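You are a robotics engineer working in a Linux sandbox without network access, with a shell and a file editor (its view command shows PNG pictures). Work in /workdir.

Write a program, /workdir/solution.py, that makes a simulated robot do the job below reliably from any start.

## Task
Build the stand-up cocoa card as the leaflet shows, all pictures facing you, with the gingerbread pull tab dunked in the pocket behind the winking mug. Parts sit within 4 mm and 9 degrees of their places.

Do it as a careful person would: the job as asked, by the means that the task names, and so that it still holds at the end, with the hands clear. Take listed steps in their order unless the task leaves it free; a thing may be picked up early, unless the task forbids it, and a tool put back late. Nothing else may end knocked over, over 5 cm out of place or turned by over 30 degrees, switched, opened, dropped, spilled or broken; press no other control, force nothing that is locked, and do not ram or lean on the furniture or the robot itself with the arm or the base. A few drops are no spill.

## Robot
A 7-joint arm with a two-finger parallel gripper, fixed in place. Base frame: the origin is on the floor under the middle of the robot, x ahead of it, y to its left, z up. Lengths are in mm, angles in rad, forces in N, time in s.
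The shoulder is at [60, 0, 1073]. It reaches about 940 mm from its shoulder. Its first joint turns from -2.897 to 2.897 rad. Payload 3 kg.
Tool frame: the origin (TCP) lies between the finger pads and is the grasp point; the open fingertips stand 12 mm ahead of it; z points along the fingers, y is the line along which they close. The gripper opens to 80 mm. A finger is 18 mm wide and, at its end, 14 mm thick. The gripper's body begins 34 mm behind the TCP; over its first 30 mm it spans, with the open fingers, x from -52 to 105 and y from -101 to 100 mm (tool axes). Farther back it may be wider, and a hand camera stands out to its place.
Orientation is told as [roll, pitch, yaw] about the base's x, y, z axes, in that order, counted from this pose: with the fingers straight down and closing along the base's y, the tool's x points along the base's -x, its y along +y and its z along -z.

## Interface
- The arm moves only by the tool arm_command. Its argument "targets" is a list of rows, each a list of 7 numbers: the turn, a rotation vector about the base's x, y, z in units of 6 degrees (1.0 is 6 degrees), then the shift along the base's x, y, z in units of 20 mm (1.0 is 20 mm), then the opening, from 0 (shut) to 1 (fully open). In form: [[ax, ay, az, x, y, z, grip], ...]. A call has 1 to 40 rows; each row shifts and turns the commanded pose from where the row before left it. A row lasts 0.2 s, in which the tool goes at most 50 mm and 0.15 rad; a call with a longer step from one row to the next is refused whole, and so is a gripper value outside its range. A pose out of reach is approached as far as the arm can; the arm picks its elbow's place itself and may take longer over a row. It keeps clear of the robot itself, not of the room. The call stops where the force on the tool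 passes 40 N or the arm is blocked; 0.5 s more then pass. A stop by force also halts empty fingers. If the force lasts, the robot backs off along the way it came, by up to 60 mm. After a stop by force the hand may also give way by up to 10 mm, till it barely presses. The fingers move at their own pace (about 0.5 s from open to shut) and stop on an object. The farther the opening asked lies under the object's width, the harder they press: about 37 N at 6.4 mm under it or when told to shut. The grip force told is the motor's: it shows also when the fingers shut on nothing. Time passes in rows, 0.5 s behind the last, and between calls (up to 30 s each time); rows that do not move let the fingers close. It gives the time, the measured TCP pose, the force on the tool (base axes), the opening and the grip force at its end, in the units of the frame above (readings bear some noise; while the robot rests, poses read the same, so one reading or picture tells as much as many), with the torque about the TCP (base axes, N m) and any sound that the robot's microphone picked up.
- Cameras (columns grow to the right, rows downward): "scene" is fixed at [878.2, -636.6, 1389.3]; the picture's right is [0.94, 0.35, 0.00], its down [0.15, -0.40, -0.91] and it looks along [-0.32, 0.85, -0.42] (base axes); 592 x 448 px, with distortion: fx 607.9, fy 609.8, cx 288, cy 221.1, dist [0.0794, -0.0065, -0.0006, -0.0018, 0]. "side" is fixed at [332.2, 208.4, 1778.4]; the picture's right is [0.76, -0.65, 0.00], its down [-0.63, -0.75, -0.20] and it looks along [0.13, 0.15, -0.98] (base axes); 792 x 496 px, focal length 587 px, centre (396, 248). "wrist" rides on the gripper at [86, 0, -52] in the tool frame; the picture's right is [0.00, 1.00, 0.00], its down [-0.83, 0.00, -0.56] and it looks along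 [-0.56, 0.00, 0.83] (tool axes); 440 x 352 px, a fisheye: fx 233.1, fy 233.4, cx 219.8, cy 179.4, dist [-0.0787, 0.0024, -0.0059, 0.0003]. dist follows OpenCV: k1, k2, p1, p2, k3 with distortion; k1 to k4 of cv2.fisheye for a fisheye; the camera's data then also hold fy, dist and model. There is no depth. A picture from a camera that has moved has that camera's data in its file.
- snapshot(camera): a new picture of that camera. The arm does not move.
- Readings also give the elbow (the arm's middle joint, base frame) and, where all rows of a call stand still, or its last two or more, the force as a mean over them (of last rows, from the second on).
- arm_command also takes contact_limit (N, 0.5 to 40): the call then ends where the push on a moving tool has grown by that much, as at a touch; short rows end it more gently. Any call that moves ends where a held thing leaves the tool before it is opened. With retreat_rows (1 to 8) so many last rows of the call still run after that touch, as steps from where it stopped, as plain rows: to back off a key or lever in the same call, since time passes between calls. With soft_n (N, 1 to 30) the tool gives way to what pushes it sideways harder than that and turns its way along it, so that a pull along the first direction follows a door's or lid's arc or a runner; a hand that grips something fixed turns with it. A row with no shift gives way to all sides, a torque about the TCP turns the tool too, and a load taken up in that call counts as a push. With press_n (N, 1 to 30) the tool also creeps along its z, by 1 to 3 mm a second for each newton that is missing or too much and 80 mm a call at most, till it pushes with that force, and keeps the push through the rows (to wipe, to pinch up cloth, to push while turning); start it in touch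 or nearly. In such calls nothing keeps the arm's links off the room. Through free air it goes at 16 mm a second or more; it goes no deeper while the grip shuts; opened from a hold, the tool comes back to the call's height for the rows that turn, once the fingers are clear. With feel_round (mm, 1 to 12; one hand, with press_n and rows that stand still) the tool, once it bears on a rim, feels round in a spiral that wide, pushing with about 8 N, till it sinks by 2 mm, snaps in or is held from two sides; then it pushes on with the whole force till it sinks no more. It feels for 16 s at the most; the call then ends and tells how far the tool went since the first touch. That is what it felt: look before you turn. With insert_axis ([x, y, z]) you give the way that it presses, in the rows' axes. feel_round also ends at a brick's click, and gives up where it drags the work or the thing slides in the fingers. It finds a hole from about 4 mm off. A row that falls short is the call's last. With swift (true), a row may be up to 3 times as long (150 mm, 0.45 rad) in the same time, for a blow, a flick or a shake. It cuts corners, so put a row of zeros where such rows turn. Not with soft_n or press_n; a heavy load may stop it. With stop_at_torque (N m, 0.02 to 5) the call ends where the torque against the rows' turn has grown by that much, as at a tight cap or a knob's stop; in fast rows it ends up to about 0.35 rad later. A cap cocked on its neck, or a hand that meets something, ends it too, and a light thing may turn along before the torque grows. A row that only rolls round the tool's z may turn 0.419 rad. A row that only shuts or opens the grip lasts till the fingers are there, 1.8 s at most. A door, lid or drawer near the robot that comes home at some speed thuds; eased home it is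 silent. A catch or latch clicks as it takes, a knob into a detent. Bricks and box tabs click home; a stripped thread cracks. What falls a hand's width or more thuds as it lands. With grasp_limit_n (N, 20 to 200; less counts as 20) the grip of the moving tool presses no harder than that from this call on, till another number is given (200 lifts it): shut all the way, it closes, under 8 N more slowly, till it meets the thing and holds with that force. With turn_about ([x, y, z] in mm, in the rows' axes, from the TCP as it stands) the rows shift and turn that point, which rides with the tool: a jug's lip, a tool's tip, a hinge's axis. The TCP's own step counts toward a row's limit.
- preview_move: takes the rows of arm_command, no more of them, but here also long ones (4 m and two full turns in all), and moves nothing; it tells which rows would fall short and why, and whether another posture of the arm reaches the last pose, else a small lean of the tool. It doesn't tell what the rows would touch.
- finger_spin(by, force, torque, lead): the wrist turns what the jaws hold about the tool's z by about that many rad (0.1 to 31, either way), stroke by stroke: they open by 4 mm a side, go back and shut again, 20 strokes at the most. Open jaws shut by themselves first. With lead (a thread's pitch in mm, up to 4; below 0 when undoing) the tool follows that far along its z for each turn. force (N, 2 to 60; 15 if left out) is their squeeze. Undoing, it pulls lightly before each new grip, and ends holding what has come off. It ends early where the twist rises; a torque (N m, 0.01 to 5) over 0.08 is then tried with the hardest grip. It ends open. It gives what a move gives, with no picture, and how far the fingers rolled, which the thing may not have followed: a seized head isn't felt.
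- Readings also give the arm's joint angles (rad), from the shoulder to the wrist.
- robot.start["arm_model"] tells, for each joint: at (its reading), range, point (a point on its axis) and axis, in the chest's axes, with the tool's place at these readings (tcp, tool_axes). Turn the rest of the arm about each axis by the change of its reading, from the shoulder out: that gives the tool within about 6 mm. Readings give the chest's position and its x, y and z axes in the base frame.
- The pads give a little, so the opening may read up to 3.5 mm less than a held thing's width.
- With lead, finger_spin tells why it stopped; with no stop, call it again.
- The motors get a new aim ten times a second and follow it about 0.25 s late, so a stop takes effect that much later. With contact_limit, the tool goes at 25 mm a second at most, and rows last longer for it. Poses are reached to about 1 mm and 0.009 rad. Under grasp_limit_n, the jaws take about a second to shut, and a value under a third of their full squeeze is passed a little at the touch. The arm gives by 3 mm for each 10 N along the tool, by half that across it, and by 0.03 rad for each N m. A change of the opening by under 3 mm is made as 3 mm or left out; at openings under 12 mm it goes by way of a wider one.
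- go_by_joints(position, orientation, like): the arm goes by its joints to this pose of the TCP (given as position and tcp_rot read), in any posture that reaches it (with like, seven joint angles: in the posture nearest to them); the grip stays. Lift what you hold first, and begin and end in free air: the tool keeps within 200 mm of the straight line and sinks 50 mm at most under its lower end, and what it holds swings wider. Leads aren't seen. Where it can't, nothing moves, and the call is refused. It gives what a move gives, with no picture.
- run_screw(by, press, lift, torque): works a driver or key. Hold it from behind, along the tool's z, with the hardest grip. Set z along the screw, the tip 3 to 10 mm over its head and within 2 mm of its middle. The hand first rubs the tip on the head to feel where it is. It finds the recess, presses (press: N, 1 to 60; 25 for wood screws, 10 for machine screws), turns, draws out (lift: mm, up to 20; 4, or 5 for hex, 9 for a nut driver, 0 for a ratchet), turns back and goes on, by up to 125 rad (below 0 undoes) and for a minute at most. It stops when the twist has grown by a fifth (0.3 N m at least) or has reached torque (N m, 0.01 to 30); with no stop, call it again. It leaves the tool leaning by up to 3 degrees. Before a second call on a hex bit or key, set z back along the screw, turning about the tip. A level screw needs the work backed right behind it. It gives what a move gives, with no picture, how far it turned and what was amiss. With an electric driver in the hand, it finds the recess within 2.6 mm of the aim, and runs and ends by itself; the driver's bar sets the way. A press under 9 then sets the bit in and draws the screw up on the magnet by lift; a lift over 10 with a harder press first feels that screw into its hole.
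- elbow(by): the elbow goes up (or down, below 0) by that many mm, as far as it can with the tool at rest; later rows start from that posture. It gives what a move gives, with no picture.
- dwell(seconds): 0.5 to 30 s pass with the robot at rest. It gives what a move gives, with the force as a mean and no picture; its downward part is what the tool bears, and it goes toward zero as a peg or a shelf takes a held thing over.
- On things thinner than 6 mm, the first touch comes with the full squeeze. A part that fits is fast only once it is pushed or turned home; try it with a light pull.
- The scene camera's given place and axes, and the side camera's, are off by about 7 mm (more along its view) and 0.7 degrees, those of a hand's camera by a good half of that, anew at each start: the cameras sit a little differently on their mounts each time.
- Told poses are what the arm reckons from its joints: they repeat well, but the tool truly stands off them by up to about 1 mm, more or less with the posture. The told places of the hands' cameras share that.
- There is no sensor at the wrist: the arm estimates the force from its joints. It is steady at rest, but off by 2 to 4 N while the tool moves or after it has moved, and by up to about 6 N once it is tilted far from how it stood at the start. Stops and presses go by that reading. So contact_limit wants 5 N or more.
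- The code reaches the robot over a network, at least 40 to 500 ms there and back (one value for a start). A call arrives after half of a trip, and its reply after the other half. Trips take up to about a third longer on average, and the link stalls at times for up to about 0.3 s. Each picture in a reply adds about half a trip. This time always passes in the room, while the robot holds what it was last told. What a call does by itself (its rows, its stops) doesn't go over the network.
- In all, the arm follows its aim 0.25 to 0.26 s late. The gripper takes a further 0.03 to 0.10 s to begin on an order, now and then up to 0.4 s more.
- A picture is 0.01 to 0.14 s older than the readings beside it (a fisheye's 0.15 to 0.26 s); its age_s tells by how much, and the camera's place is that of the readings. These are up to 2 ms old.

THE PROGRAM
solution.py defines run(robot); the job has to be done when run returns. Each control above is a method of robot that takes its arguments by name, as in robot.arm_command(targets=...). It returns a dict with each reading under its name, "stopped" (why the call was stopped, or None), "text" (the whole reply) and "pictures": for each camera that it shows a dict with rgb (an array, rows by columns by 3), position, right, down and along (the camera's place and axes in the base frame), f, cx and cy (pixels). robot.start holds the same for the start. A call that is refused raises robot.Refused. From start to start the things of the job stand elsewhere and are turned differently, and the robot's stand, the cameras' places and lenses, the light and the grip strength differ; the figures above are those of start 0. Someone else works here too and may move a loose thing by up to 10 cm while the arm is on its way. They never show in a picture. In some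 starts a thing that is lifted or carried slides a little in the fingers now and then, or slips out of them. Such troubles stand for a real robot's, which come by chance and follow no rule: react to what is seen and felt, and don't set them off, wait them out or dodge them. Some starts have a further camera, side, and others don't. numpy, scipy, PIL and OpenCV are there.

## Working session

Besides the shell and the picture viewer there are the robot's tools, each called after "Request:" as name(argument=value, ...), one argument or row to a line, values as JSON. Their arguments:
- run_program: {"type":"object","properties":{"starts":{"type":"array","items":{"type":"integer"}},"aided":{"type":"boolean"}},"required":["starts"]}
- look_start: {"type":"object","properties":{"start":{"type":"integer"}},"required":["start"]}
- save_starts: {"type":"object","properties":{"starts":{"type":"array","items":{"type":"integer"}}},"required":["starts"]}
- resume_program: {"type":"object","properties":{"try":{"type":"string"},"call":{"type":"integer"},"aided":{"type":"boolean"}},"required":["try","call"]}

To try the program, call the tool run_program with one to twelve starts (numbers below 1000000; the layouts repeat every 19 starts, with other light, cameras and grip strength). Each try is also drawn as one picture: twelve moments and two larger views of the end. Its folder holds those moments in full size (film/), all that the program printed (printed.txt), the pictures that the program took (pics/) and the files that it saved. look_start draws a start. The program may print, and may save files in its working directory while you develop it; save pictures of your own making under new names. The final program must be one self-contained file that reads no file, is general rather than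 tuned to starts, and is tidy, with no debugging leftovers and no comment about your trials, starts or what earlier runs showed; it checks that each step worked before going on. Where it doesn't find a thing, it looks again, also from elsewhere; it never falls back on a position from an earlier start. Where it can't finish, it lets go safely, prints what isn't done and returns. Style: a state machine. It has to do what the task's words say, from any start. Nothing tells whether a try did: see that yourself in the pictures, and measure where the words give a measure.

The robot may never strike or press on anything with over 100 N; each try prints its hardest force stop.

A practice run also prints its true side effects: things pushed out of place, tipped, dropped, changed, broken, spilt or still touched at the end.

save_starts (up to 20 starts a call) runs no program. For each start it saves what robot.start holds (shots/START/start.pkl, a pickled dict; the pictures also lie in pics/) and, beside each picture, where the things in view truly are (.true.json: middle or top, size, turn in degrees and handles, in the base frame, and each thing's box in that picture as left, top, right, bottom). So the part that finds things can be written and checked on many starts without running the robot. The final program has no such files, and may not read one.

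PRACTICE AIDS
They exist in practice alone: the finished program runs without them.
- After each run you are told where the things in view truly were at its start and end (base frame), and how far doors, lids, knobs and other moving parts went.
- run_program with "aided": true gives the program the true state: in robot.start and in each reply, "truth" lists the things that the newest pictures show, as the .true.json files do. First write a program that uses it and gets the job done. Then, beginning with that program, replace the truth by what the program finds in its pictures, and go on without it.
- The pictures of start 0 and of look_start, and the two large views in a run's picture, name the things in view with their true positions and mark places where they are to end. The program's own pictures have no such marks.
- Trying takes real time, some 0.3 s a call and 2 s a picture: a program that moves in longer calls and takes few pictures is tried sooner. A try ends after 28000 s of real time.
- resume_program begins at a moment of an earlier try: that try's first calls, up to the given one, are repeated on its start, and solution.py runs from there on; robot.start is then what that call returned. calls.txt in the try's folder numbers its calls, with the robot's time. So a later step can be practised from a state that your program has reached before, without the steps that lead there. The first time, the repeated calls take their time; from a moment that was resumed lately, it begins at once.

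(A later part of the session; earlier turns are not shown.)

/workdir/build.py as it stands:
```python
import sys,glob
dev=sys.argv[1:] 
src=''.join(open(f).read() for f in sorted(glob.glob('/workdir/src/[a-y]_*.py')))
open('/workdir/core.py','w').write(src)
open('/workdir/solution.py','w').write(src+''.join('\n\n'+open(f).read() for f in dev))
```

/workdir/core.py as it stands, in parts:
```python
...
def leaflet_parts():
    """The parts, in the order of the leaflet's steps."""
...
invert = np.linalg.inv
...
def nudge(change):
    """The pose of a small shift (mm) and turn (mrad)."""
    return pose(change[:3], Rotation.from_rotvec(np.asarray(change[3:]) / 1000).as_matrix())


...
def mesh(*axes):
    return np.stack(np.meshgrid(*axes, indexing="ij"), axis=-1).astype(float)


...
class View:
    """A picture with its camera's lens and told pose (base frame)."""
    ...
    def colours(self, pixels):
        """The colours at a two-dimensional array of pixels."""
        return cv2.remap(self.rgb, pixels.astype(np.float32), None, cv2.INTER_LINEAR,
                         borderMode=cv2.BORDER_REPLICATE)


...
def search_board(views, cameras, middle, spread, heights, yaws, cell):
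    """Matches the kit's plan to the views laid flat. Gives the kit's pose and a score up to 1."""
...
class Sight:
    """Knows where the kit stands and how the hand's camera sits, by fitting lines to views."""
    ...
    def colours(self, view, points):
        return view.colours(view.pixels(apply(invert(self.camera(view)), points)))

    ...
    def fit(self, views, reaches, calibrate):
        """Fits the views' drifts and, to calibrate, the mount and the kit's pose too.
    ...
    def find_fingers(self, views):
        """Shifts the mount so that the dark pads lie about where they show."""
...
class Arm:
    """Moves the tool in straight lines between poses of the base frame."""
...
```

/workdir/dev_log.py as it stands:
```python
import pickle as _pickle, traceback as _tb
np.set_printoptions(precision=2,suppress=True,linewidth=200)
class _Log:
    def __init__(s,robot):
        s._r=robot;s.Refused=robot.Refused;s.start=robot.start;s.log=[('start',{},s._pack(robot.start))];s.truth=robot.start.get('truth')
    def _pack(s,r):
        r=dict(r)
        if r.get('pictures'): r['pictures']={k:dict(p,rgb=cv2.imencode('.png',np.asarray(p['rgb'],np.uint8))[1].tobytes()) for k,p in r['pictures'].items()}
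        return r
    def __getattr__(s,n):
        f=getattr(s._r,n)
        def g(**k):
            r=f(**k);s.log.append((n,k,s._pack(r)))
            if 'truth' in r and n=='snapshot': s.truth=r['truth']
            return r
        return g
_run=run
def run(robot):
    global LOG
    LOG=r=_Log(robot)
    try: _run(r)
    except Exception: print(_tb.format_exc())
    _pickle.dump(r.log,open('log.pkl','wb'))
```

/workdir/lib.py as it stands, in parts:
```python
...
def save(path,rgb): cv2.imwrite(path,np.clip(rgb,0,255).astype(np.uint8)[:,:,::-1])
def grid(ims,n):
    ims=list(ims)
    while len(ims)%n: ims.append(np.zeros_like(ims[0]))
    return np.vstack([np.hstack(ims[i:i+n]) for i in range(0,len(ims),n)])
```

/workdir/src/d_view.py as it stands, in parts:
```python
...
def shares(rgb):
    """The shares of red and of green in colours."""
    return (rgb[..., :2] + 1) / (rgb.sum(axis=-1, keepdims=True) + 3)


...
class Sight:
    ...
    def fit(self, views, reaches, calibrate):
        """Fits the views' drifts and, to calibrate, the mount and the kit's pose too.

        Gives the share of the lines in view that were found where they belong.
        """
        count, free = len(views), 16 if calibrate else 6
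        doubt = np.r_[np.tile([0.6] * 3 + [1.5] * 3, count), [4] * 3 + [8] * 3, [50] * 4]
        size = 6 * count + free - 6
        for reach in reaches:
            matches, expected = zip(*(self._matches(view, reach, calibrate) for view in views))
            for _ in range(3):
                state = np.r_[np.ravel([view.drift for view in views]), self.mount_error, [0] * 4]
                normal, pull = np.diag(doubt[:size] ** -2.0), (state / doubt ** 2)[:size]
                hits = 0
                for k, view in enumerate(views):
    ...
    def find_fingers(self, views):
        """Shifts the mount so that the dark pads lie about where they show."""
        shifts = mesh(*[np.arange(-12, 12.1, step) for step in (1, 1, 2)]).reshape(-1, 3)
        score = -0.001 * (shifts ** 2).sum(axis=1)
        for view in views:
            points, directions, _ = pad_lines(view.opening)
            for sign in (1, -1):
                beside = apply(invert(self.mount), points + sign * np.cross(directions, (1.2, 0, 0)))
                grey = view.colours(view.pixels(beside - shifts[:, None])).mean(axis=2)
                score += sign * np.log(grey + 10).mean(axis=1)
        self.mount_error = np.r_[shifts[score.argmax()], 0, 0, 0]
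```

View /workdir/v/a.png

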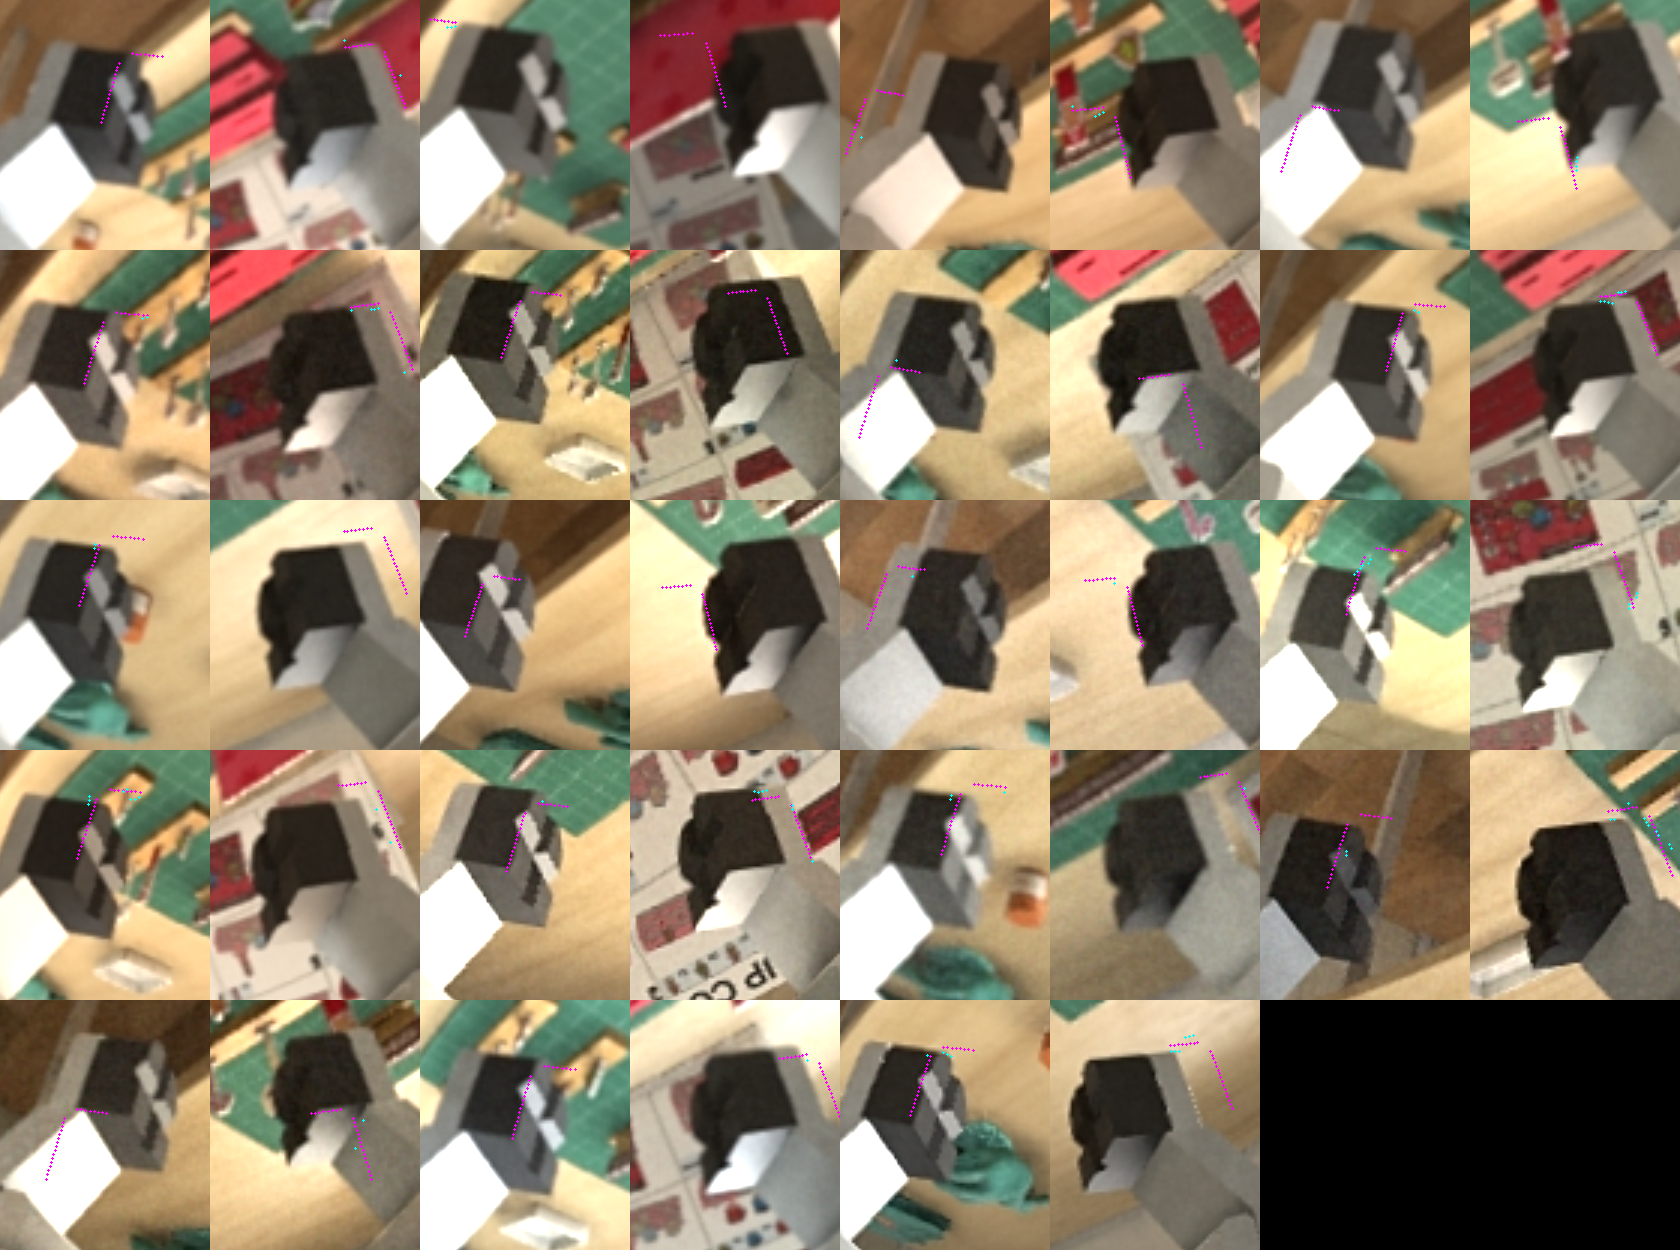

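```bash
cd /workdir && sed -i 's/np.cross(directions, (1.2, 0, 0))/np.cross((1.2, 0, 0), directions)/' src/d_view.py && python3 build.py dev_survey.py dev_log.py && python3 t8.py | tr '\n' ' ' && python3 -c "
import cv2;im=cv2.imread('v/a.png');cv2.imwrite('v/a.png',cv2.resize(im,None,fx=.7,fy=.7,interpolation=cv2.INTER_AREA))"
```

```text
0 [-1.  0.  0.] [ 86.8   0.3 -52.3] 1 [-2.  4.  6.] [ 86.     0.52 -52.3 ] 2 [-3. -3. -4.] [ 86.3   -0.63 -52.37] 3 [-3.  4.  2.] [ 86.7   -0.47 -52.07] 4 [ 1. -1.  4.] [ 86.1   0.4 -52.4] 5 [0. 4. 4.] [ 86.8   0.4 -52.4] 6 [ 0. -1. -2.] [ 86.7   0.5 -52.4] 7 [-3. -2. -2.] [ 86.3   0.6 -52.2] 8 [3. 1. 2.] [ 86.    -0.63 -52.1 ] 9 [ 2.  5. 12.] [ 86.4  -0.5 -52.1] 10 [-2.  1.  2.] [ 86.6  -0.5 -52. ] 11 [ 3. -4.  0.] [ 86.1    0.42 -52.07] 12 [4. 0. 2.] [ 86.9   0.1 -52.1] 13 [2. 2. 0.] [ 87.   -0.1 -52.2] 14 [1. 1. 0.] [ 87.     0.1  -52.33] 15 [ 4. -3.  6.] [ 85.6   0.1 -52.2] 16 [-2.  1. -6.] [ 86.6   -0.57 -51.9 ] 17 [ 0. -1.  2.] [ 86.   -0.1 -51.9] 18 [ 6. -1. -2.] [ 86.5    0.4  -52.23] 
```

View /workdir/v/a.png

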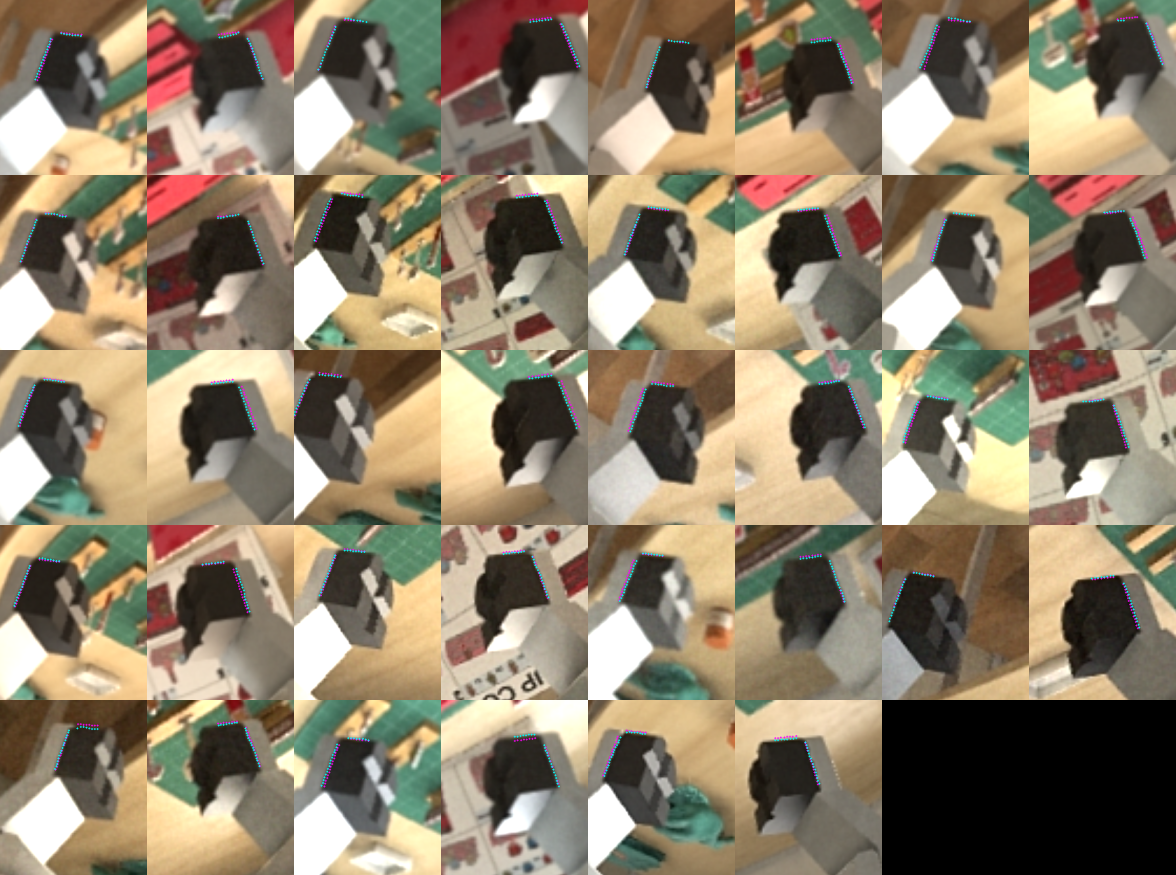

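```bash
cd /workdir && python3 - <<'E'
p='src/d_view.py';s=open(p).read()
s=s.replace("shifts = mesh(*[np.arange(-12, 12.1, step) for step in (1, 1, 2)]).reshape(-1, 3)","shifts = mesh(np.arange(-11, 12), np.arange(-11, 12), np.arange(-20, 21, 2)).reshape(-1, 3)")
s=s.replace("score = -0.001 * (shifts ** 2).sum(axis=1)","score = -0.0005 * (shifts ** 2).sum(axis=1)")
s=s.replace("[4] * 3 + [8] * 3, [50] * 4]","4, 4, 8, [8] * 3, [50] * 4]")
open(p,'w').write(s)
E
python3 build.py dev_survey.py dev_log.py
```

```text
(no output)
```

Request:
run_program(
  starts=[3,9,11,13,16,2],
  aided=true,
)

```text
start 3: the program ran to its end; ended at 52 s after 35 calls; force stops 0; side effects: none; picture: runs/007_start3/film.png
truly, at the start (base frame, mm): gingerbread man cutout middle [834.0, 99.0, 764.0], turned -45.0 degrees; tree biscuit cutout middle [807.0, 218.0, 767.0], turned -45.0 degrees; gingerbread girl cutout middle [760.0, 173.0, 766.0], turned -45.0 degrees; candy cane cutout middle [914.0, 111.0, 773.0], turned -45.0 degrees; snowflake cup cutout middle [488.0, 446.0, 770.0], turned -45.0 degrees; marshmallow cup cutout middle [395.0, 538.0, 770.0], turned -45.0 degrees; candy cane cutout middle [795.0, 138.0, 773.0], turned -45.0 degrees; cream topped mug cutout middle [553.0, 494.0, 777.0], turned -45.0 degrees; dotted mug cutout middle [446.0, 600.0, 773.0], turned -45.0 degrees; winking mug cutout middle [504.0, 549.0, 773.0], turned -45.0 degrees; speech bubble cutout middle [880.0, 145.0, 784.0], turned -45.0 degrees; gingerbread pull tab middle [841.0, 181.0, 784.0], turned -45.0 degrees; snowflake backdrop middle [574.0, 617.0, 795.0], turned -45.0 degrees; folded greeting banner middle [916.0, 237.0, 773.0], turned -45.0 degrees
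truly, at the end (base frame, mm): gingerbread man cutout middle [834.0, 99.0, 764.0], turned -45.0 degrees; tree biscuit cutout middle [807.0, 218.0, 767.0], turned -45.0 degrees; gingerbread girl cutout middle [760.0, 173.0, 766.0], turned -45.0 degrees; candy cane cutout middle [914.0, 111.0, 773.0], turned -45.0 degrees; snowflake cup cutout middle [488.0, 446.0, 770.0], turned -45.0 degrees; marshmallow cup cutout middle [395.0, 538.0, 770.0], turned -45.0 degrees; candy cane cutout middle [795.0, 138.0, 773.0], turned -45.0 degrees; cream topped mug cutout middle [553.0, 494.0, 777.0], turned -45.0 degrees; dotted mug cutout middle [446.0, 600.0, 773.0], turned -45.0 degrees; winking mug cutout middle [504.0, 549.0, 773.0], turned -45.0 degrees; speech bubble cutout middle [880.0, 145.0, 784.0], turned -45.0 degrees; gingerbread pull tab middle [841.0, 181.0, 784.0], turned -45.0 degrees; snowflake backdrop middle [574.0, 617.0, 795.0], turned -45.0 degrees; folded greeting banner middle [916.0, 237.0, 773.0], turned -45.0 degrees; green project board middle [707.0, 382.0, 755.0], turned -45.0 degrees; stepped card base middle [735.0, 410.0, 762.0], turned -45.0 degrees
[-3.  4.  2.  0.  0.  0.]
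1.15 1.11 0.72 [736. 412. 740.] [736.41 409.81 741.15] [ -2.48   3.27   2.57 -10.69  -3.64  -6.87]
0.74 [736.83 410.33 741.37] [ -2.59   3.05   2.74 -12.47  -3.01  -7.16]

start 9: the program ran to its end; ended at 62 s after 35 calls; force stops 0; side effects: none; picture: runs/007_start9/film.png
truly, at the start (base frame, mm): gingerbread man cutout middle [658.0, 205.0, 764.0], turned -45.0 degrees; tree biscuit cutout middle [630.0, 324.0, 767.0], turned -45.0 degrees; gingerbread girl cutout middle [583.0, 279.0, 766.0], turned -45.0 degrees; candy cane cutout middle [737.0, 218.0, 773.0], turned -45.0 degrees; snowflake cup cutout middle [311.0, 552.0, 770.0], turned -45.0 degrees; marshmallow cup cutout middle [219.0, 644.0, 770.0], turned -45.0 degrees; candy cane cutout middle [618.0, 244.0, 773.0], turned -45.0 degrees; cream topped mug cutout middle [376.0, 600.0, 777.0], turned -45.0 degrees; dotted mug cutout middle [270.0, 706.0, 773.0], turned -45.0 degrees; winking mug cutout middle [327.0, 655.0, 773.0], turned -45.0 degrees; speech bubble cutout middle [704.0, 251.0, 784.0], turned -45.0 degrees; gingerbread pull tab middle [665.0, 287.0, 784.0], turned -45.0 degrees; snowflake backdrop middle [397.0, 723.0, 795.0], turned -45.0 degrees; folded greeting banner middle [739.0, 343.0, 773.0], turned -45.0 degrees
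truly, at the end (base frame, mm): gingerbread man cutout middle [658.0, 205.0, 764.0], turned -45.0 degrees; tree biscuit cutout middle [630.0, 324.0, 767.0], turned -45.0 degrees; gingerbread girl cutout middle [583.0, 279.0, 766.0], turned -45.0 degrees; candy cane cutout middle [737.0, 218.0, 773.0], turned -45.0 degrees; snowflake cup cutout middle [311.0, 552.0, 770.0], turned -45.0 degrees; marshmallow cup cutout middle [219.0, 644.0, 770.0], turned -45.0 degrees; candy cane cutout middle [618.0, 244.0, 773.0], turned -45.0 degrees; cream topped mug cutout middle [376.0, 600.0, 777.0], turned -45.0 degrees; dotted mug cutout middle [270.0, 706.0, 773.0], turned -45.0 degrees; winking mug cutout middle [327.0, 655.0, 773.0], turned -45.0 degrees; speech bubble cutout middle [704.0, 251.0, 784.0], turned -45.0 degrees; gingerbread pull tab middle [665.0, 287.0, 784.0], turned -45.0 degrees; snowflake backdrop middle [397.0, 723.0, 795.0], turned -45.0 degrees; folded greeting banner middle [739.0, 343.0, 773.0], turned -45.0 degrees; green project board middle [530.0, 488.0, 755.0], turned -45.0 degrees; stepped card base middle [559.0, 516.0, 762.0], turned -45.0 degrees
[ 2.  5. 12.  0.  0.  0.]
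1.04 1.11 0.71 [562. 514. 740.] [559.   515.86 740.8 ] [ 1.57  4.1  12.21 -6.49  7.93 -2.42]
0.74 [559.06 516.65 741.1 ] [ 1.32  3.93 12.29 -8.44  9.74 -3.37]

start 11: the program ran to its end; ended at 47 s after 35 calls; force stops 0; side effects: none; picture: runs/007_start11/film.png
truly, at the start (base frame, mm): gingerbread man cutout middle [658.0, -7.0, 764.0], turned -45.0 degrees; tree biscuit cutout middle [630.0, 112.0, 767.0], turned -45.0 degrees; gingerbread girl cutout middle [583.0, 67.0, 766.0], turned -45.0 degrees; candy cane cutout middle [737.0, 5.0, 773.0], turned -45.0 degrees; snowflake cup cutout middle [311.0, 340.0, 770.0], turned -45.0 degrees; marshmallow cup cutout middle [219.0, 432.0, 770.0], turned -45.0 degrees; candy cane cutout middle [618.0, 32.0, 773.0], turned -45.0 degrees; cream topped mug cutout middle [376.0, 388.0, 777.0], turned -45.0 degrees; dotted mug cutout middle [270.0, 494.0, 773.0], turned -45.0 degrees; winking mug cutout middle [327.0, 443.0, 773.0], turned -45.0 degrees; speech bubble cutout middle [704.0, 39.0, 784.0], turned -45.0 degrees; gingerbread pull tab middle [665.0, 75.0, 784.0], turned -45.0 degrees; snowflake backdrop middle [397.0, 511.0, 795.0], turned -45.0 degrees; folded greeting banner middle [739.0, 131.0, 773.0], turned -45.0 degrees; stepped card base middle [559.0, 304.0, 762.0], turned -45.0 degrees; green project board middle [530.0, 276.0, 755.0], turned -45.0 degrees
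truly, at the end (base frame, mm): gingerbread man cutout middle [658.0, -7.0, 764.0], turned -45.0 degrees; tree biscuit cutout middle [630.0, 112.0, 767.0], turned -45.0 degrees; gingerbread girl cutout middle [583.0, 67.0, 766.0], turned -45.0 degrees; candy cane cutout middle [737.0, 5.0, 773.0], turned -45.0 degrees; snowflake cup cutout middle [311.0, 340.0, 770.0], turned -45.0 degrees; marshmallow cup cutout middle [219.0, 432.0, 770.0], turned -45.0 degrees; candy cane cutout middle [618.0, 32.0, 773.0], turned -45.0 degrees; cream topped mug cutout middle [376.0, 388.0, 777.0], turned -45.0 degrees; dotted mug cutout middle [270.0, 494.0, 773.0], turned -45.0 degrees; winking mug cutout middle [327.0, 443.0, 773.0], turned -45.0 degrees; speech bubble cutout middle [704.0, 39.0, 784.0], turned -45.0 degrees; gingerbread pull tab middle [665.0, 75.0, 784.0], turned -45.0 degrees; snowflake backdrop middle [397.0, 511.0, 795.0], turned -45.0 degrees; folded greeting banner middle [739.0, 131.0, 773.0], turned -45.0 degrees; green project board middle [530.0, 276.0, 755.0], turned -45.0 degrees; stepped card base middle [559.0, 304.0, 762.0], turned -45.0 degrees
[ 3. -4.  0.  0.  0.  0.]
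0.81 1.04 0.72 [564. 306. 745.] [560.3  304.44 741.48] [ 2.37 -3.19  0.66  6.2   6.72  1.79]
0.74 [560.12 304.7  741.6 ] [ 2.46 -3.26  0.76  5.96  5.84  1.51]

start 13: the program ran to its end; ended at 50 s after 35 calls; force stops 0; side effects: none; picture: runs/007_start13/film.png
truly, at the start (base frame, mm): gingerbread man cutout middle [693.0, -42.0, 764.0], turned -45.0 degrees; tree biscuit cutout middle [666.0, 77.0, 767.0], turned -45.0 degrees; gingerbread girl cutout middle [619.0, 32.0, 766.0], turned -45.0 degrees; candy cane cutout middle [772.0, -30.0, 773.0], turned -45.0 degrees; snowflake cup cutout middle [346.0, 304.0, 770.0], turned -45.0 degrees; marshmallow cup cutout middle [254.0, 396.0, 770.0], turned -45.0 degrees; candy cane cutout middle [654.0, -3.0, 773.0], turned -45.0 degrees; cream topped mug cutout middle [411.0, 352.0, 777.0], turned -45.0 degrees; dotted mug cutout middle [305.0, 459.0, 773.0], turned -45.0 degrees; winking mug cutout middle [362.0, 407.0, 773.0], turned -45.0 degrees; speech bubble cutout middle [739.0, 4.0, 784.0], turned -45.0 degrees; gingerbread pull tab middle [700.0, 40.0, 784.0], turned -45.0 degrees; snowflake backdrop middle [433.0, 475.0, 795.0], turned -45.0 degrees; folded greeting banner middle [774.0, 95.0, 773.0], turned -45.0 degrees; stepped card base middle [594.0, 269.0, 762.0], turned -45.0 degrees; green project board middle [566.0, 240.0, 755.0], turned -45.0 degrees
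truly, at the end (base frame, mm): gingerbread man cutout middle [693.0, -42.0, 764.0], turned -45.0 degrees; tree biscuit cutout middle [666.0, 77.0, 767.0], turned -45.0 degrees; gingerbread girl cutout middle [619.0, 32.0, 766.0], turned -45.0 degrees; candy cane cutout middle [772.0, -30.0, 773.0], turned -45.0 degrees; snowflake cup cutout middle [346.0, 304.0, 770.0], turned -45.0 degrees; marshmallow cup cutout middle [254.0, 396.0, 770.0], turned -45.0 degrees; candy cane cutout middle [654.0, -3.0, 773.0], turned -45.0 degrees; cream topped mug cutout middle [411.0, 352.0, 777.0], turned -45.0 degrees; dotted mug cutout middle [305.0, 459.0, 773.0], turned -45.0 degrees; winking mug cutout middle [362.0, 407.0, 773.0], turned -45.0 degrees; speech bubble cutout middle [739.0, 4.0, 784.0], turned -45.0 degrees; gingerbread pull tab middle [700.0, 40.0, 784.0], turned -45.0 degrees; snowflake backdrop middle [433.0, 475.0, 795.0], turned -45.0 degrees; folded greeting banner middle [774.0, 95.0, 773.0], turned -45.0 degrees; green project board middle [566.0, 240.0, 755.0], turned -45.0 degrees; stepped card base middle [594.0, 269.0, 762.0], turned -45.0 degrees
[2. 2. 2. 0. 0. 0.]
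1.24 1.06 0.73 [596. 272. 740.] [594.38 269.38 740.93] [ 0.9   1.9   0.57 -0.1   8.42 -4.86]
0.75 [594.87 269.55 741.41] [ 0.96  1.6   0.45 -2.16  8.44 -4.34]

start 16: the program ran to its end; ended at 57 s after 35 calls; force stops 0; side effects: none; picture: runs/007_start16/film.png
truly, at the start (base frame, mm): gingerbread man cutout middle [693.0, 170.0, 764.0], turned -45.0 degrees; tree biscuit cutout middle [666.0, 289.0, 767.0], turned -45.0 degrees; gingerbread girl cutout middle [619.0, 244.0, 766.0], turned -45.0 degrees; candy cane cutout middle [772.0, 182.0, 773.0], turned -45.0 degrees; snowflake cup cutout middle [346.0, 517.0, 770.0], turned -45.0 degrees; marshmallow cup cutout middle [254.0, 609.0, 770.0], turned -45.0 degrees; candy cane cutout middle [654.0, 209.0, 773.0], turned -45.0 degrees; cream topped mug cutout middle [411.0, 565.0, 777.0], turned -45.0 degrees; dotted mug cutout middle [305.0, 671.0, 773.0], turned -45.0 degrees; winking mug cutout middle [362.0, 619.0, 773.0], turned -45.0 degrees; speech bubble cutout middle [739.0, 216.0, 784.0], turned -45.0 degrees; gingerbread pull tab middle [700.0, 252.0, 784.0], turned -45.0 degrees; snowflake backdrop middle [433.0, 687.0, 795.0], turned -45.0 degrees; folded greeting banner middle [774.0, 308.0, 773.0], turned -45.0 degrees
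truly, at the end (base frame, mm): gingerbread man cutout middle [693.0, 170.0, 764.0], turned -45.0 degrees; tree biscuit cutout middle [666.0, 289.0, 767.0], turned -45.0 degrees; gingerbread girl cutout middle [619.0, 244.0, 766.0], turned -45.0 degrees; candy cane cutout middle [772.0, 182.0, 773.0], turned -45.0 degrees; snowflake cup cutout middle [346.0, 517.0, 770.0], turned -45.0 degrees; marshmallow cup cutout middle [254.0, 609.0, 770.0], turned -45.0 degrees; candy cane cutout middle [654.0, 209.0, 773.0], turned -45.0 degrees; cream topped mug cutout middle [411.0, 565.0, 777.0], turned -45.0 degrees; dotted mug cutout middle [305.0, 671.0, 773.0], turned -45.0 degrees; winking mug cutout middle [362.0, 619.0, 773.0], turned -45.0 degrees; speech bubble cutout middle [739.0, 216.0, 784.0], turned -45.0 degrees; gingerbread pull tab middle [700.0, 252.0, 784.0], turned -45.0 degrees; snowflake backdrop middle [433.0, 687.0, 795.0], turned -45.0 degrees; folded greeting banner middle [774.0, 308.0, 773.0], turned -45.0 degrees; green project board middle [566.0, 453.0, 755.0], turned -45.0 degrees; stepped card base middle [594.0, 481.0, 762.0], turned -45.0 degrees
[-2.  1. -6.  0.  0.  0.]
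0.95 1.00 0.72 [594. 484. 745.] [593.16 481.76 741.19] [-0.82  0.51 -5.7  -1.7  -6.89  5.62]
0.74 [593.31 482.7  741.37] [-0.61  0.37 -5.52 -3.14 -7.75  7.25]

start 2: the program ran to its end; ended at 55 s after 35 calls; force stops 0; side effects: none; picture: runs/007_start2/film.png
truly, at the start (base frame, mm): gingerbread man cutout middle [728.0, 134.0, 764.0], turned -45.0 degrees; tree biscuit cutout middle [701.0, 254.0, 767.0], turned -45.0 degrees; gingerbread girl cutout middle [654.0, 209.0, 766.0], turned -45.0 degrees; candy cane cutout middle [808.0, 147.0, 773.0], turned -45.0 degrees; snowflake cup cutout middle [382.0, 481.0, 770.0], turned -45.0 degrees; marshmallow cup cutout middle [289.0, 573.0, 770.0], turned -45.0 degrees; candy cane cutout middle [689.0, 174.0, 773.0], turned -45.0 degrees; cream topped mug cutout middle [447.0, 529.0, 777.0], turned -45.0 degrees; dotted mug cutout middle [340.0, 636.0, 773.0], turned -45.0 degrees; winking mug cutout middle [398.0, 584.0, 773.0], turned -45.0 degrees; speech bubble cutout middle [774.0, 180.0, 784.0], turned -45.0 degrees; gingerbread pull tab middle [735.0, 216.0, 784.0], turned -45.0 degrees; snowflake backdrop middle [468.0, 652.0, 795.0], turned -45.0 degrees; folded greeting banner middle [810.0, 272.0, 773.0], turned -45.0 degrees
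truly, at the end (base frame, mm): gingerbread man cutout middle [728.0, 134.0, 764.0], turned -45.0 degrees; tree biscuit cutout middle [701.0, 254.0, 767.0], turned -45.0 degrees; gingerbread girl cutout middle [654.0, 209.0, 766.0], turned -45.0 degrees; candy cane cutout middle [808.0, 147.0, 773.0], turned -45.0 degrees; snowflake cup cutout middle [382.0, 481.0, 770.0], turned -45.0 degrees; marshmallow cup cutout middle [289.0, 573.0, 770.0], turned -45.0 degrees; candy cane cutout middle [689.0, 174.0, 773.0], turned -45.0 degrees; cream topped mug cutout middle [447.0, 529.0, 777.0], turned -45.0 degrees; dotted mug cutout middle [340.0, 636.0, 773.0], turned -45.0 degrees; winking mug cutout middle [398.0, 584.0, 773.0], turned -45.0 degrees; speech bubble cutout middle [774.0, 180.0, 784.0], turned -45.0 degrees; gingerbread pull tab middle [735.0, 216.0, 784.0], turned -45.0 degrees; snowflake backdrop middle [468.0, 652.0, 795.0], turned -45.0 degrees; folded greeting banner middle [810.0, 272.0, 773.0], turned -45.0 degrees; green project board middle [601.0, 417.0, 755.0], turned -45.0 degrees; stepped card base middle [629.0, 445.0, 762.0], turned -45.0 degrees
[-3. -3. -4.  0.  0.  0.]
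1.05 1.06 0.73 [628. 450. 745.] [629.73 446.33 741.06] [-3.09 -3.45 -3.95 -2.07 -1.08 -7.55]
0.74 [629.99 446.87 741.34] [-3.21 -3.57 -3.81 -3.19 -0.44 -8.26]
```

```bash
cd /workdir && cat > rp.py <<'E'
from core import *
import pickle,time
from lib import save,grid,K
np.set_printoptions(precision=2,suppress=True,linewidth=200)
def unpack(r):
    r=dict(r)
    if r.get('pictures'): r['pictures']={k:dict(p,rgb=cv2.imdecode(np.frombuffer(p['rgb'],np.uint8),1)) for k,p in r['pictures'].items()}
    return r
def load(run):
    return [(n,k,unpack(r)) for n,k,r in pickle.load(open(f'runs/{run}/log.pkl','rb'))]
def survey(run):
    L=load(run);st=L[0][2]
    class Rb: start=st
    arm=Arm(Rb);vs=[];w=80
    for n,k,r in L[1:]:
        if n=='snapshot': vs.append(View(r['pictures']['wrist'],w))
        elif 'width' in r: w=r['width']
    views=[View(p,80) for p in st['pictures'].values()]
    S=Sight(invert(arm.pose)@View(st['pictures']['wrist']).told)
    S.kit,sc=search_board(views,[v.told for v in views],(400,0),900,np.arange(700,801,20),[-45],10)
    S.find_fingers(vs[:3])
    S.kit,sc2=search_board(vs[:3],[v.told@nudge(S.mount_error) for v in vs],S.kit[:2,3],60,S.kit[2,3]+np.arange(-60,61,5),[-45],4)
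    S.fit(vs[:3],(6,4,3,2),True);S.fit(vs,(4,3,2),True)
    return S,vs
if __name__=='__main__':
    D={}
    for s in (3,9,11,13,16,2):
        t=time.time();D[s]=survey(f'007_start{s}');print(time.time()-t)
        print(np.array([v.drift for v in D[s][1]]).T)
    pickle.dump(D,open('sv.pkl','wb'))
E
python3 rp.py | head -24; cat > t9.py <<'E'
from rp import *
D=pickle.load(open('sv.pkl','rb'))
rows=[]
for s,(S,vs) in D.items():
    row=[]
    for k,u0,u1,v in ((4,-365,-230,-70),(5,-225,-155,-70),(6,-360,-300,-150),(7,-230,-170,-150),(9,165,255,-150),(10,270,310,-150),(11,265,360,-85),(12,165,255,-85),(13,185,315,1.5)):
        P=mesh(np.arange(u0,u1,.45),[v],np.arange(90,5,-.45))[:,0].transpose(1,0,2)
        row.append(S.colours(vs[k],P))
    rows.append(np.hstack(row))
save('v/a.png',np.vstack(rows)*1.2)
E
python3 t9.py
```

```text
3.440030574798584
[[-0.01  0.03  0.76 -0.    0.11 -0.04  0.14  0.1   0.09 -0.02  0.29  0.29  0.26  0.11]
 [ 0.37  0.21 -1.14 -0.21 -0.61 -0.33 -0.5  -0.21 -0.28  0.3   0.47  1.47 -0.23  0.32]
 [-0.26 -0.51 -0.06 -0.07 -0.01 -0.05  0.28  0.06 -0.13 -0.04  0.19  0.86 -0.57 -0.04]
 [ 1.38 -0.25  0.31  0.9   0.67  0.57  0.52  0.23 -0.19 -0.04 -0.71 -1.36  0.54 -1.15]
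 [ 0.26 -0.06  1.15 -0.63 -0.54 -0.93 -0.2  -0.13  0.45  0.09  0.39  0.25 -0.44 -0.29]
 [-0.36  1.04 -1.78 -0.43 -0.56 -0.47 -0.16  0.04  0.77  0.22  0.17 -1.04  0.56  0.66]]
3.304832696914673
[[ 0.2  -0.23  0.51  0.1  -0.23  0.13  0.2   0.13  0.23  0.2   0.34  0.17 -0.41  0.41]
 [ 0.38  0.66 -1.06  0.11 -1.27 -0.07 -0.23 -0.02  0.35  0.1   0.42  0.33 -0.59  0.33]
 [-0.28 -0.52  0.03  0.08  0.33 -0.03  0.13  0.22 -0.09 -0.14  0.03 -0.09  0.12 -0.09]
 [ 0.93 -0.13  0.79  0.13  0.45 -0.05  0.1  -0.06 -0.32  0.07 -0.63 -0.96  0.47 -0.23]
 [ 0.37  0.53  0.99 -0.57 -0.53 -0.74 -0.35 -0.24  0.06 -0.28 -0.14  0.27 -0.59  0.57]
 [-0.31  0.55 -1.51 -0.03  0.03 -0.3   0.   -0.51  0.23  0.69 -0.03 -0.44  0.67  0.31]]
3.2868716716766357
[[ 0.2  -0.46  0.44  0.08  0.02  0.29 -0.26  0.12  0.08 -0.3   0.16 -0.23  0.2  -0.06]
 [ 0.5   0.68  0.3  -0.22 -0.75 -0.11 -0.62 -0.74 -0.16  0.15  0.6   0.71 -0.04  0.44]
 [ 0.41 -0.71 -0.27 -0.02 -0.06  0.17  0.03  0.08  0.06 -0.3   0.1   0.38 -0.1   0.22]
 [ 0.66 -1.38 -1.76  0.66  1.35  0.52  1.39  1.77 -0.38 -1.1  -1.47 -1.66  0.19 -1.77]
 [ 0.81  0.18 -0.55 -0.33 -0.23 -0.34 -0.5  -0.34  0.67 -0.09  0.41  0.29  0.16 -0.17]
 [-0.69 -0.03 -1.93  0.37 -0.21 -0.35 -0.28 -0.58  0.67  1.25  0.5   0.21  2.24  0.98]]
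3.2541534900665283
[[ 0.01  0.16  1.31  0.2   0.18  0.08 -0.01  0.06  0.15  0.03  0.58 -0.08 -0.09  0.29]
 [ 0.37  0.17 -1.34 -0.23 -0.29 -0.03 -0.47  0.14  0.56 -0.04 -0.    0.41  0.3   0.44]
```

View /workdir/v/a.png

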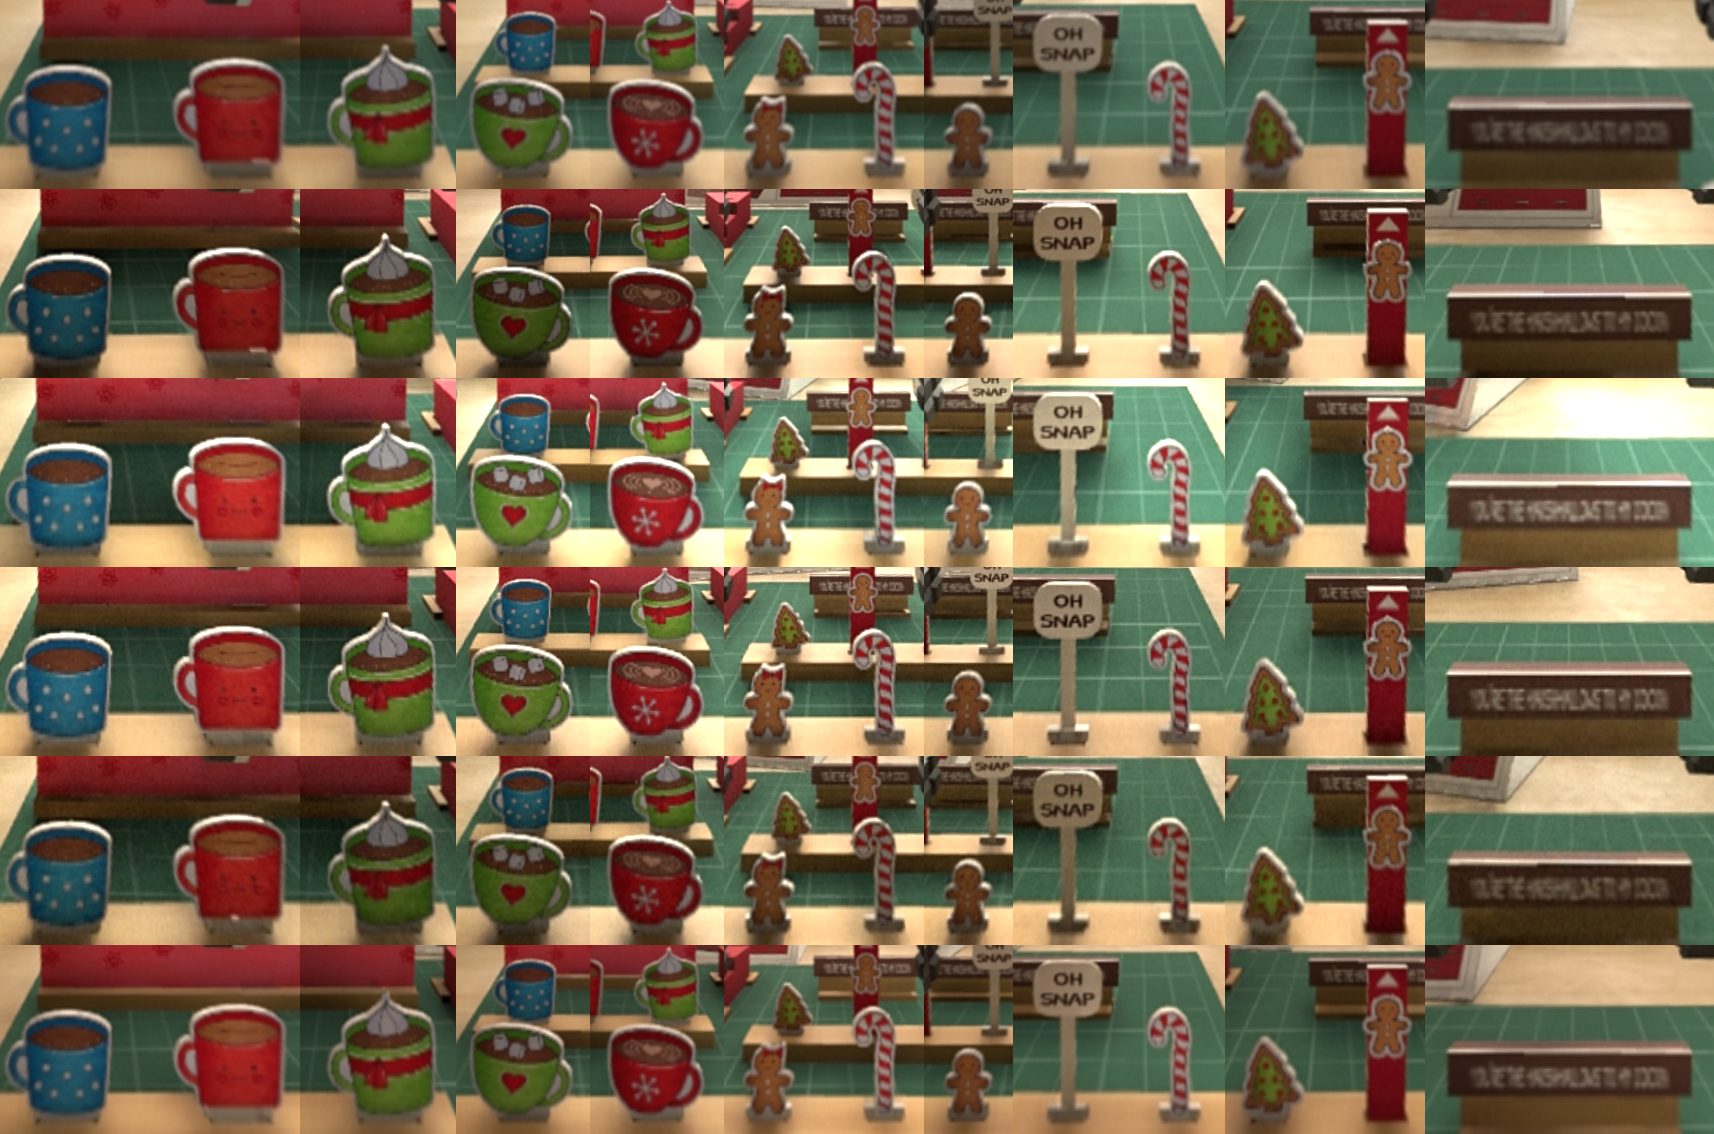

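```bash
cd /workdir && cat > t10.py <<'E'
from rp import *
D=pickle.load(open('sv.pkl','rb'))
W=[(10,290,-150,13),(12,185,-85,13),(9,185,-150,13),(7,-200,-150,13),(6,-330,-150,13),(9,236.7,-150,13),(11,340,-85,13),(5,-185,-70,13),(4,-335,-70,13),(5,-258,-70,13),(12,237,-85,13),(11,290,-85,13),(3,-260,30,13),(13,250,1.5,22)]
ims=[]
for p,(k,u,v,z) in zip(leaflet_parts(),W):
    out=[]
    for c,du,h in p.spots:
        a=np.array([shares(S.colours(vs[k],mesh(u+du+np.arange(-1.5,1.6,.5),[v],z+h+np.arange(-1.5,1.6,.5))[:,0]).mean((0,1))) for S,vs in D.values()])
        out.append('%s %s±%.2f'%(c,a.mean(0),np.abs(a-a.mean(0)).max()))
    print(p.name,*out)
    if p.shoulder<20:
        S,vs=D[13]
        im=S.colours(vs[k],mesh(u+np.arange(-30,30,.2),[v],z+np.arange(75,-5,-.2))[:,0].transpose(1,0,2))*1.4
        q=lambda a,b:(int((a+30)*5),int((75-b)*5))
        cv2.polylines(im,[np.array([q(*o) for o in p.outline])],True,(255,255,0),1)
        for c,du,h in p.spots: cv2.circle(im,q(du,h),7,(0,255,255),1)
        ims.append(im)
save('v/a.png',grid(ims,6))
E
python3 t10.py
```

```text
gingerbread man brown [0.52 0.31]±0.03 brown [0.49 0.32]±0.02 brown [0.53 0.31]±0.03 brown [0.5  0.32]±0.02
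tree biscuit green [0.4  0.45]±0.01 green [0.41 0.45]±0.01 green [0.4  0.45]±0.01 brown [0.5  0.34]±0.02
gingerbread girl brown [0.53 0.31]±0.02 brown [0.51 0.31]±0.02 brown [0.52 0.31]±0.02 red [0.44 0.3 ]±0.03
snowflake cup red [0.82 0.07]±0.05 red [0.78 0.1 ]±0.04 red [0.75 0.11]±0.04 cocoa [0.47 0.3 ]±0.02
marshmallow cup green [0.36 0.5 ]±0.01 green [0.38 0.47]±0.02 green [0.38 0.46]±0.01 red [0.73 0.15]±0.04
left candy cane pale [0.39 0.34]±0.02 pale [0.39 0.34]±0.02 cocoa [0.4  0.31]±0.02 cocoa [0.39 0.31]±0.02 cocoa [0.5  0.26]±0.03
right candy cane pale [0.39 0.34]±0.02 pale [0.39 0.34]±0.02 cocoa [0.42 0.3 ]±0.02 cocoa [0.42 0.3 ]±0.02 cocoa [0.52 0.25]±0.03
cream topped mug green [0.37 0.48]±0.01 green [0.37 0.48]±0.01 red [0.79 0.09]±0.04 pale [0.35 0.33]±0.01
dotted mug blue [0.14 0.39]±0.01 blue [0.16 0.39]±0.01 blue [0.16 0.39]±0.01 cocoa [0.54 0.29]±0.02
winking mug red [0.75 0.13]±0.03 red [0.72 0.15]±0.03 red [0.75 0.12]±0.03 brown [0.53 0.3 ]±0.02
pull tab red [0.76 0.1 ]±0.07 red [0.75 0.1 ]±0.04 brown [0.48 0.32]±0.02 brown [0.52 0.31]±0.02
speech bubble pale [0.4  0.34]±0.02 pale [0.39 0.34]±0.01 pale [0.39 0.34]±0.02 pale [0.39 0.34]±0.02
backdrop red [0.69 0.16]±0.03 red [0.67 0.16]±0.04 red [0.65 0.17]±0.03 red [0.59 0.19]±0.03 red [0.63 0.18]±0.03
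banner cocoa [0.49 0.3 ]±0.03 cocoa [0.45 0.32]±0.03 cocoa [0.45 0.31]±0.02 cocoa [0.47 0.31]±0.02 cocoa [0.48 0.3 ]±0.03
```

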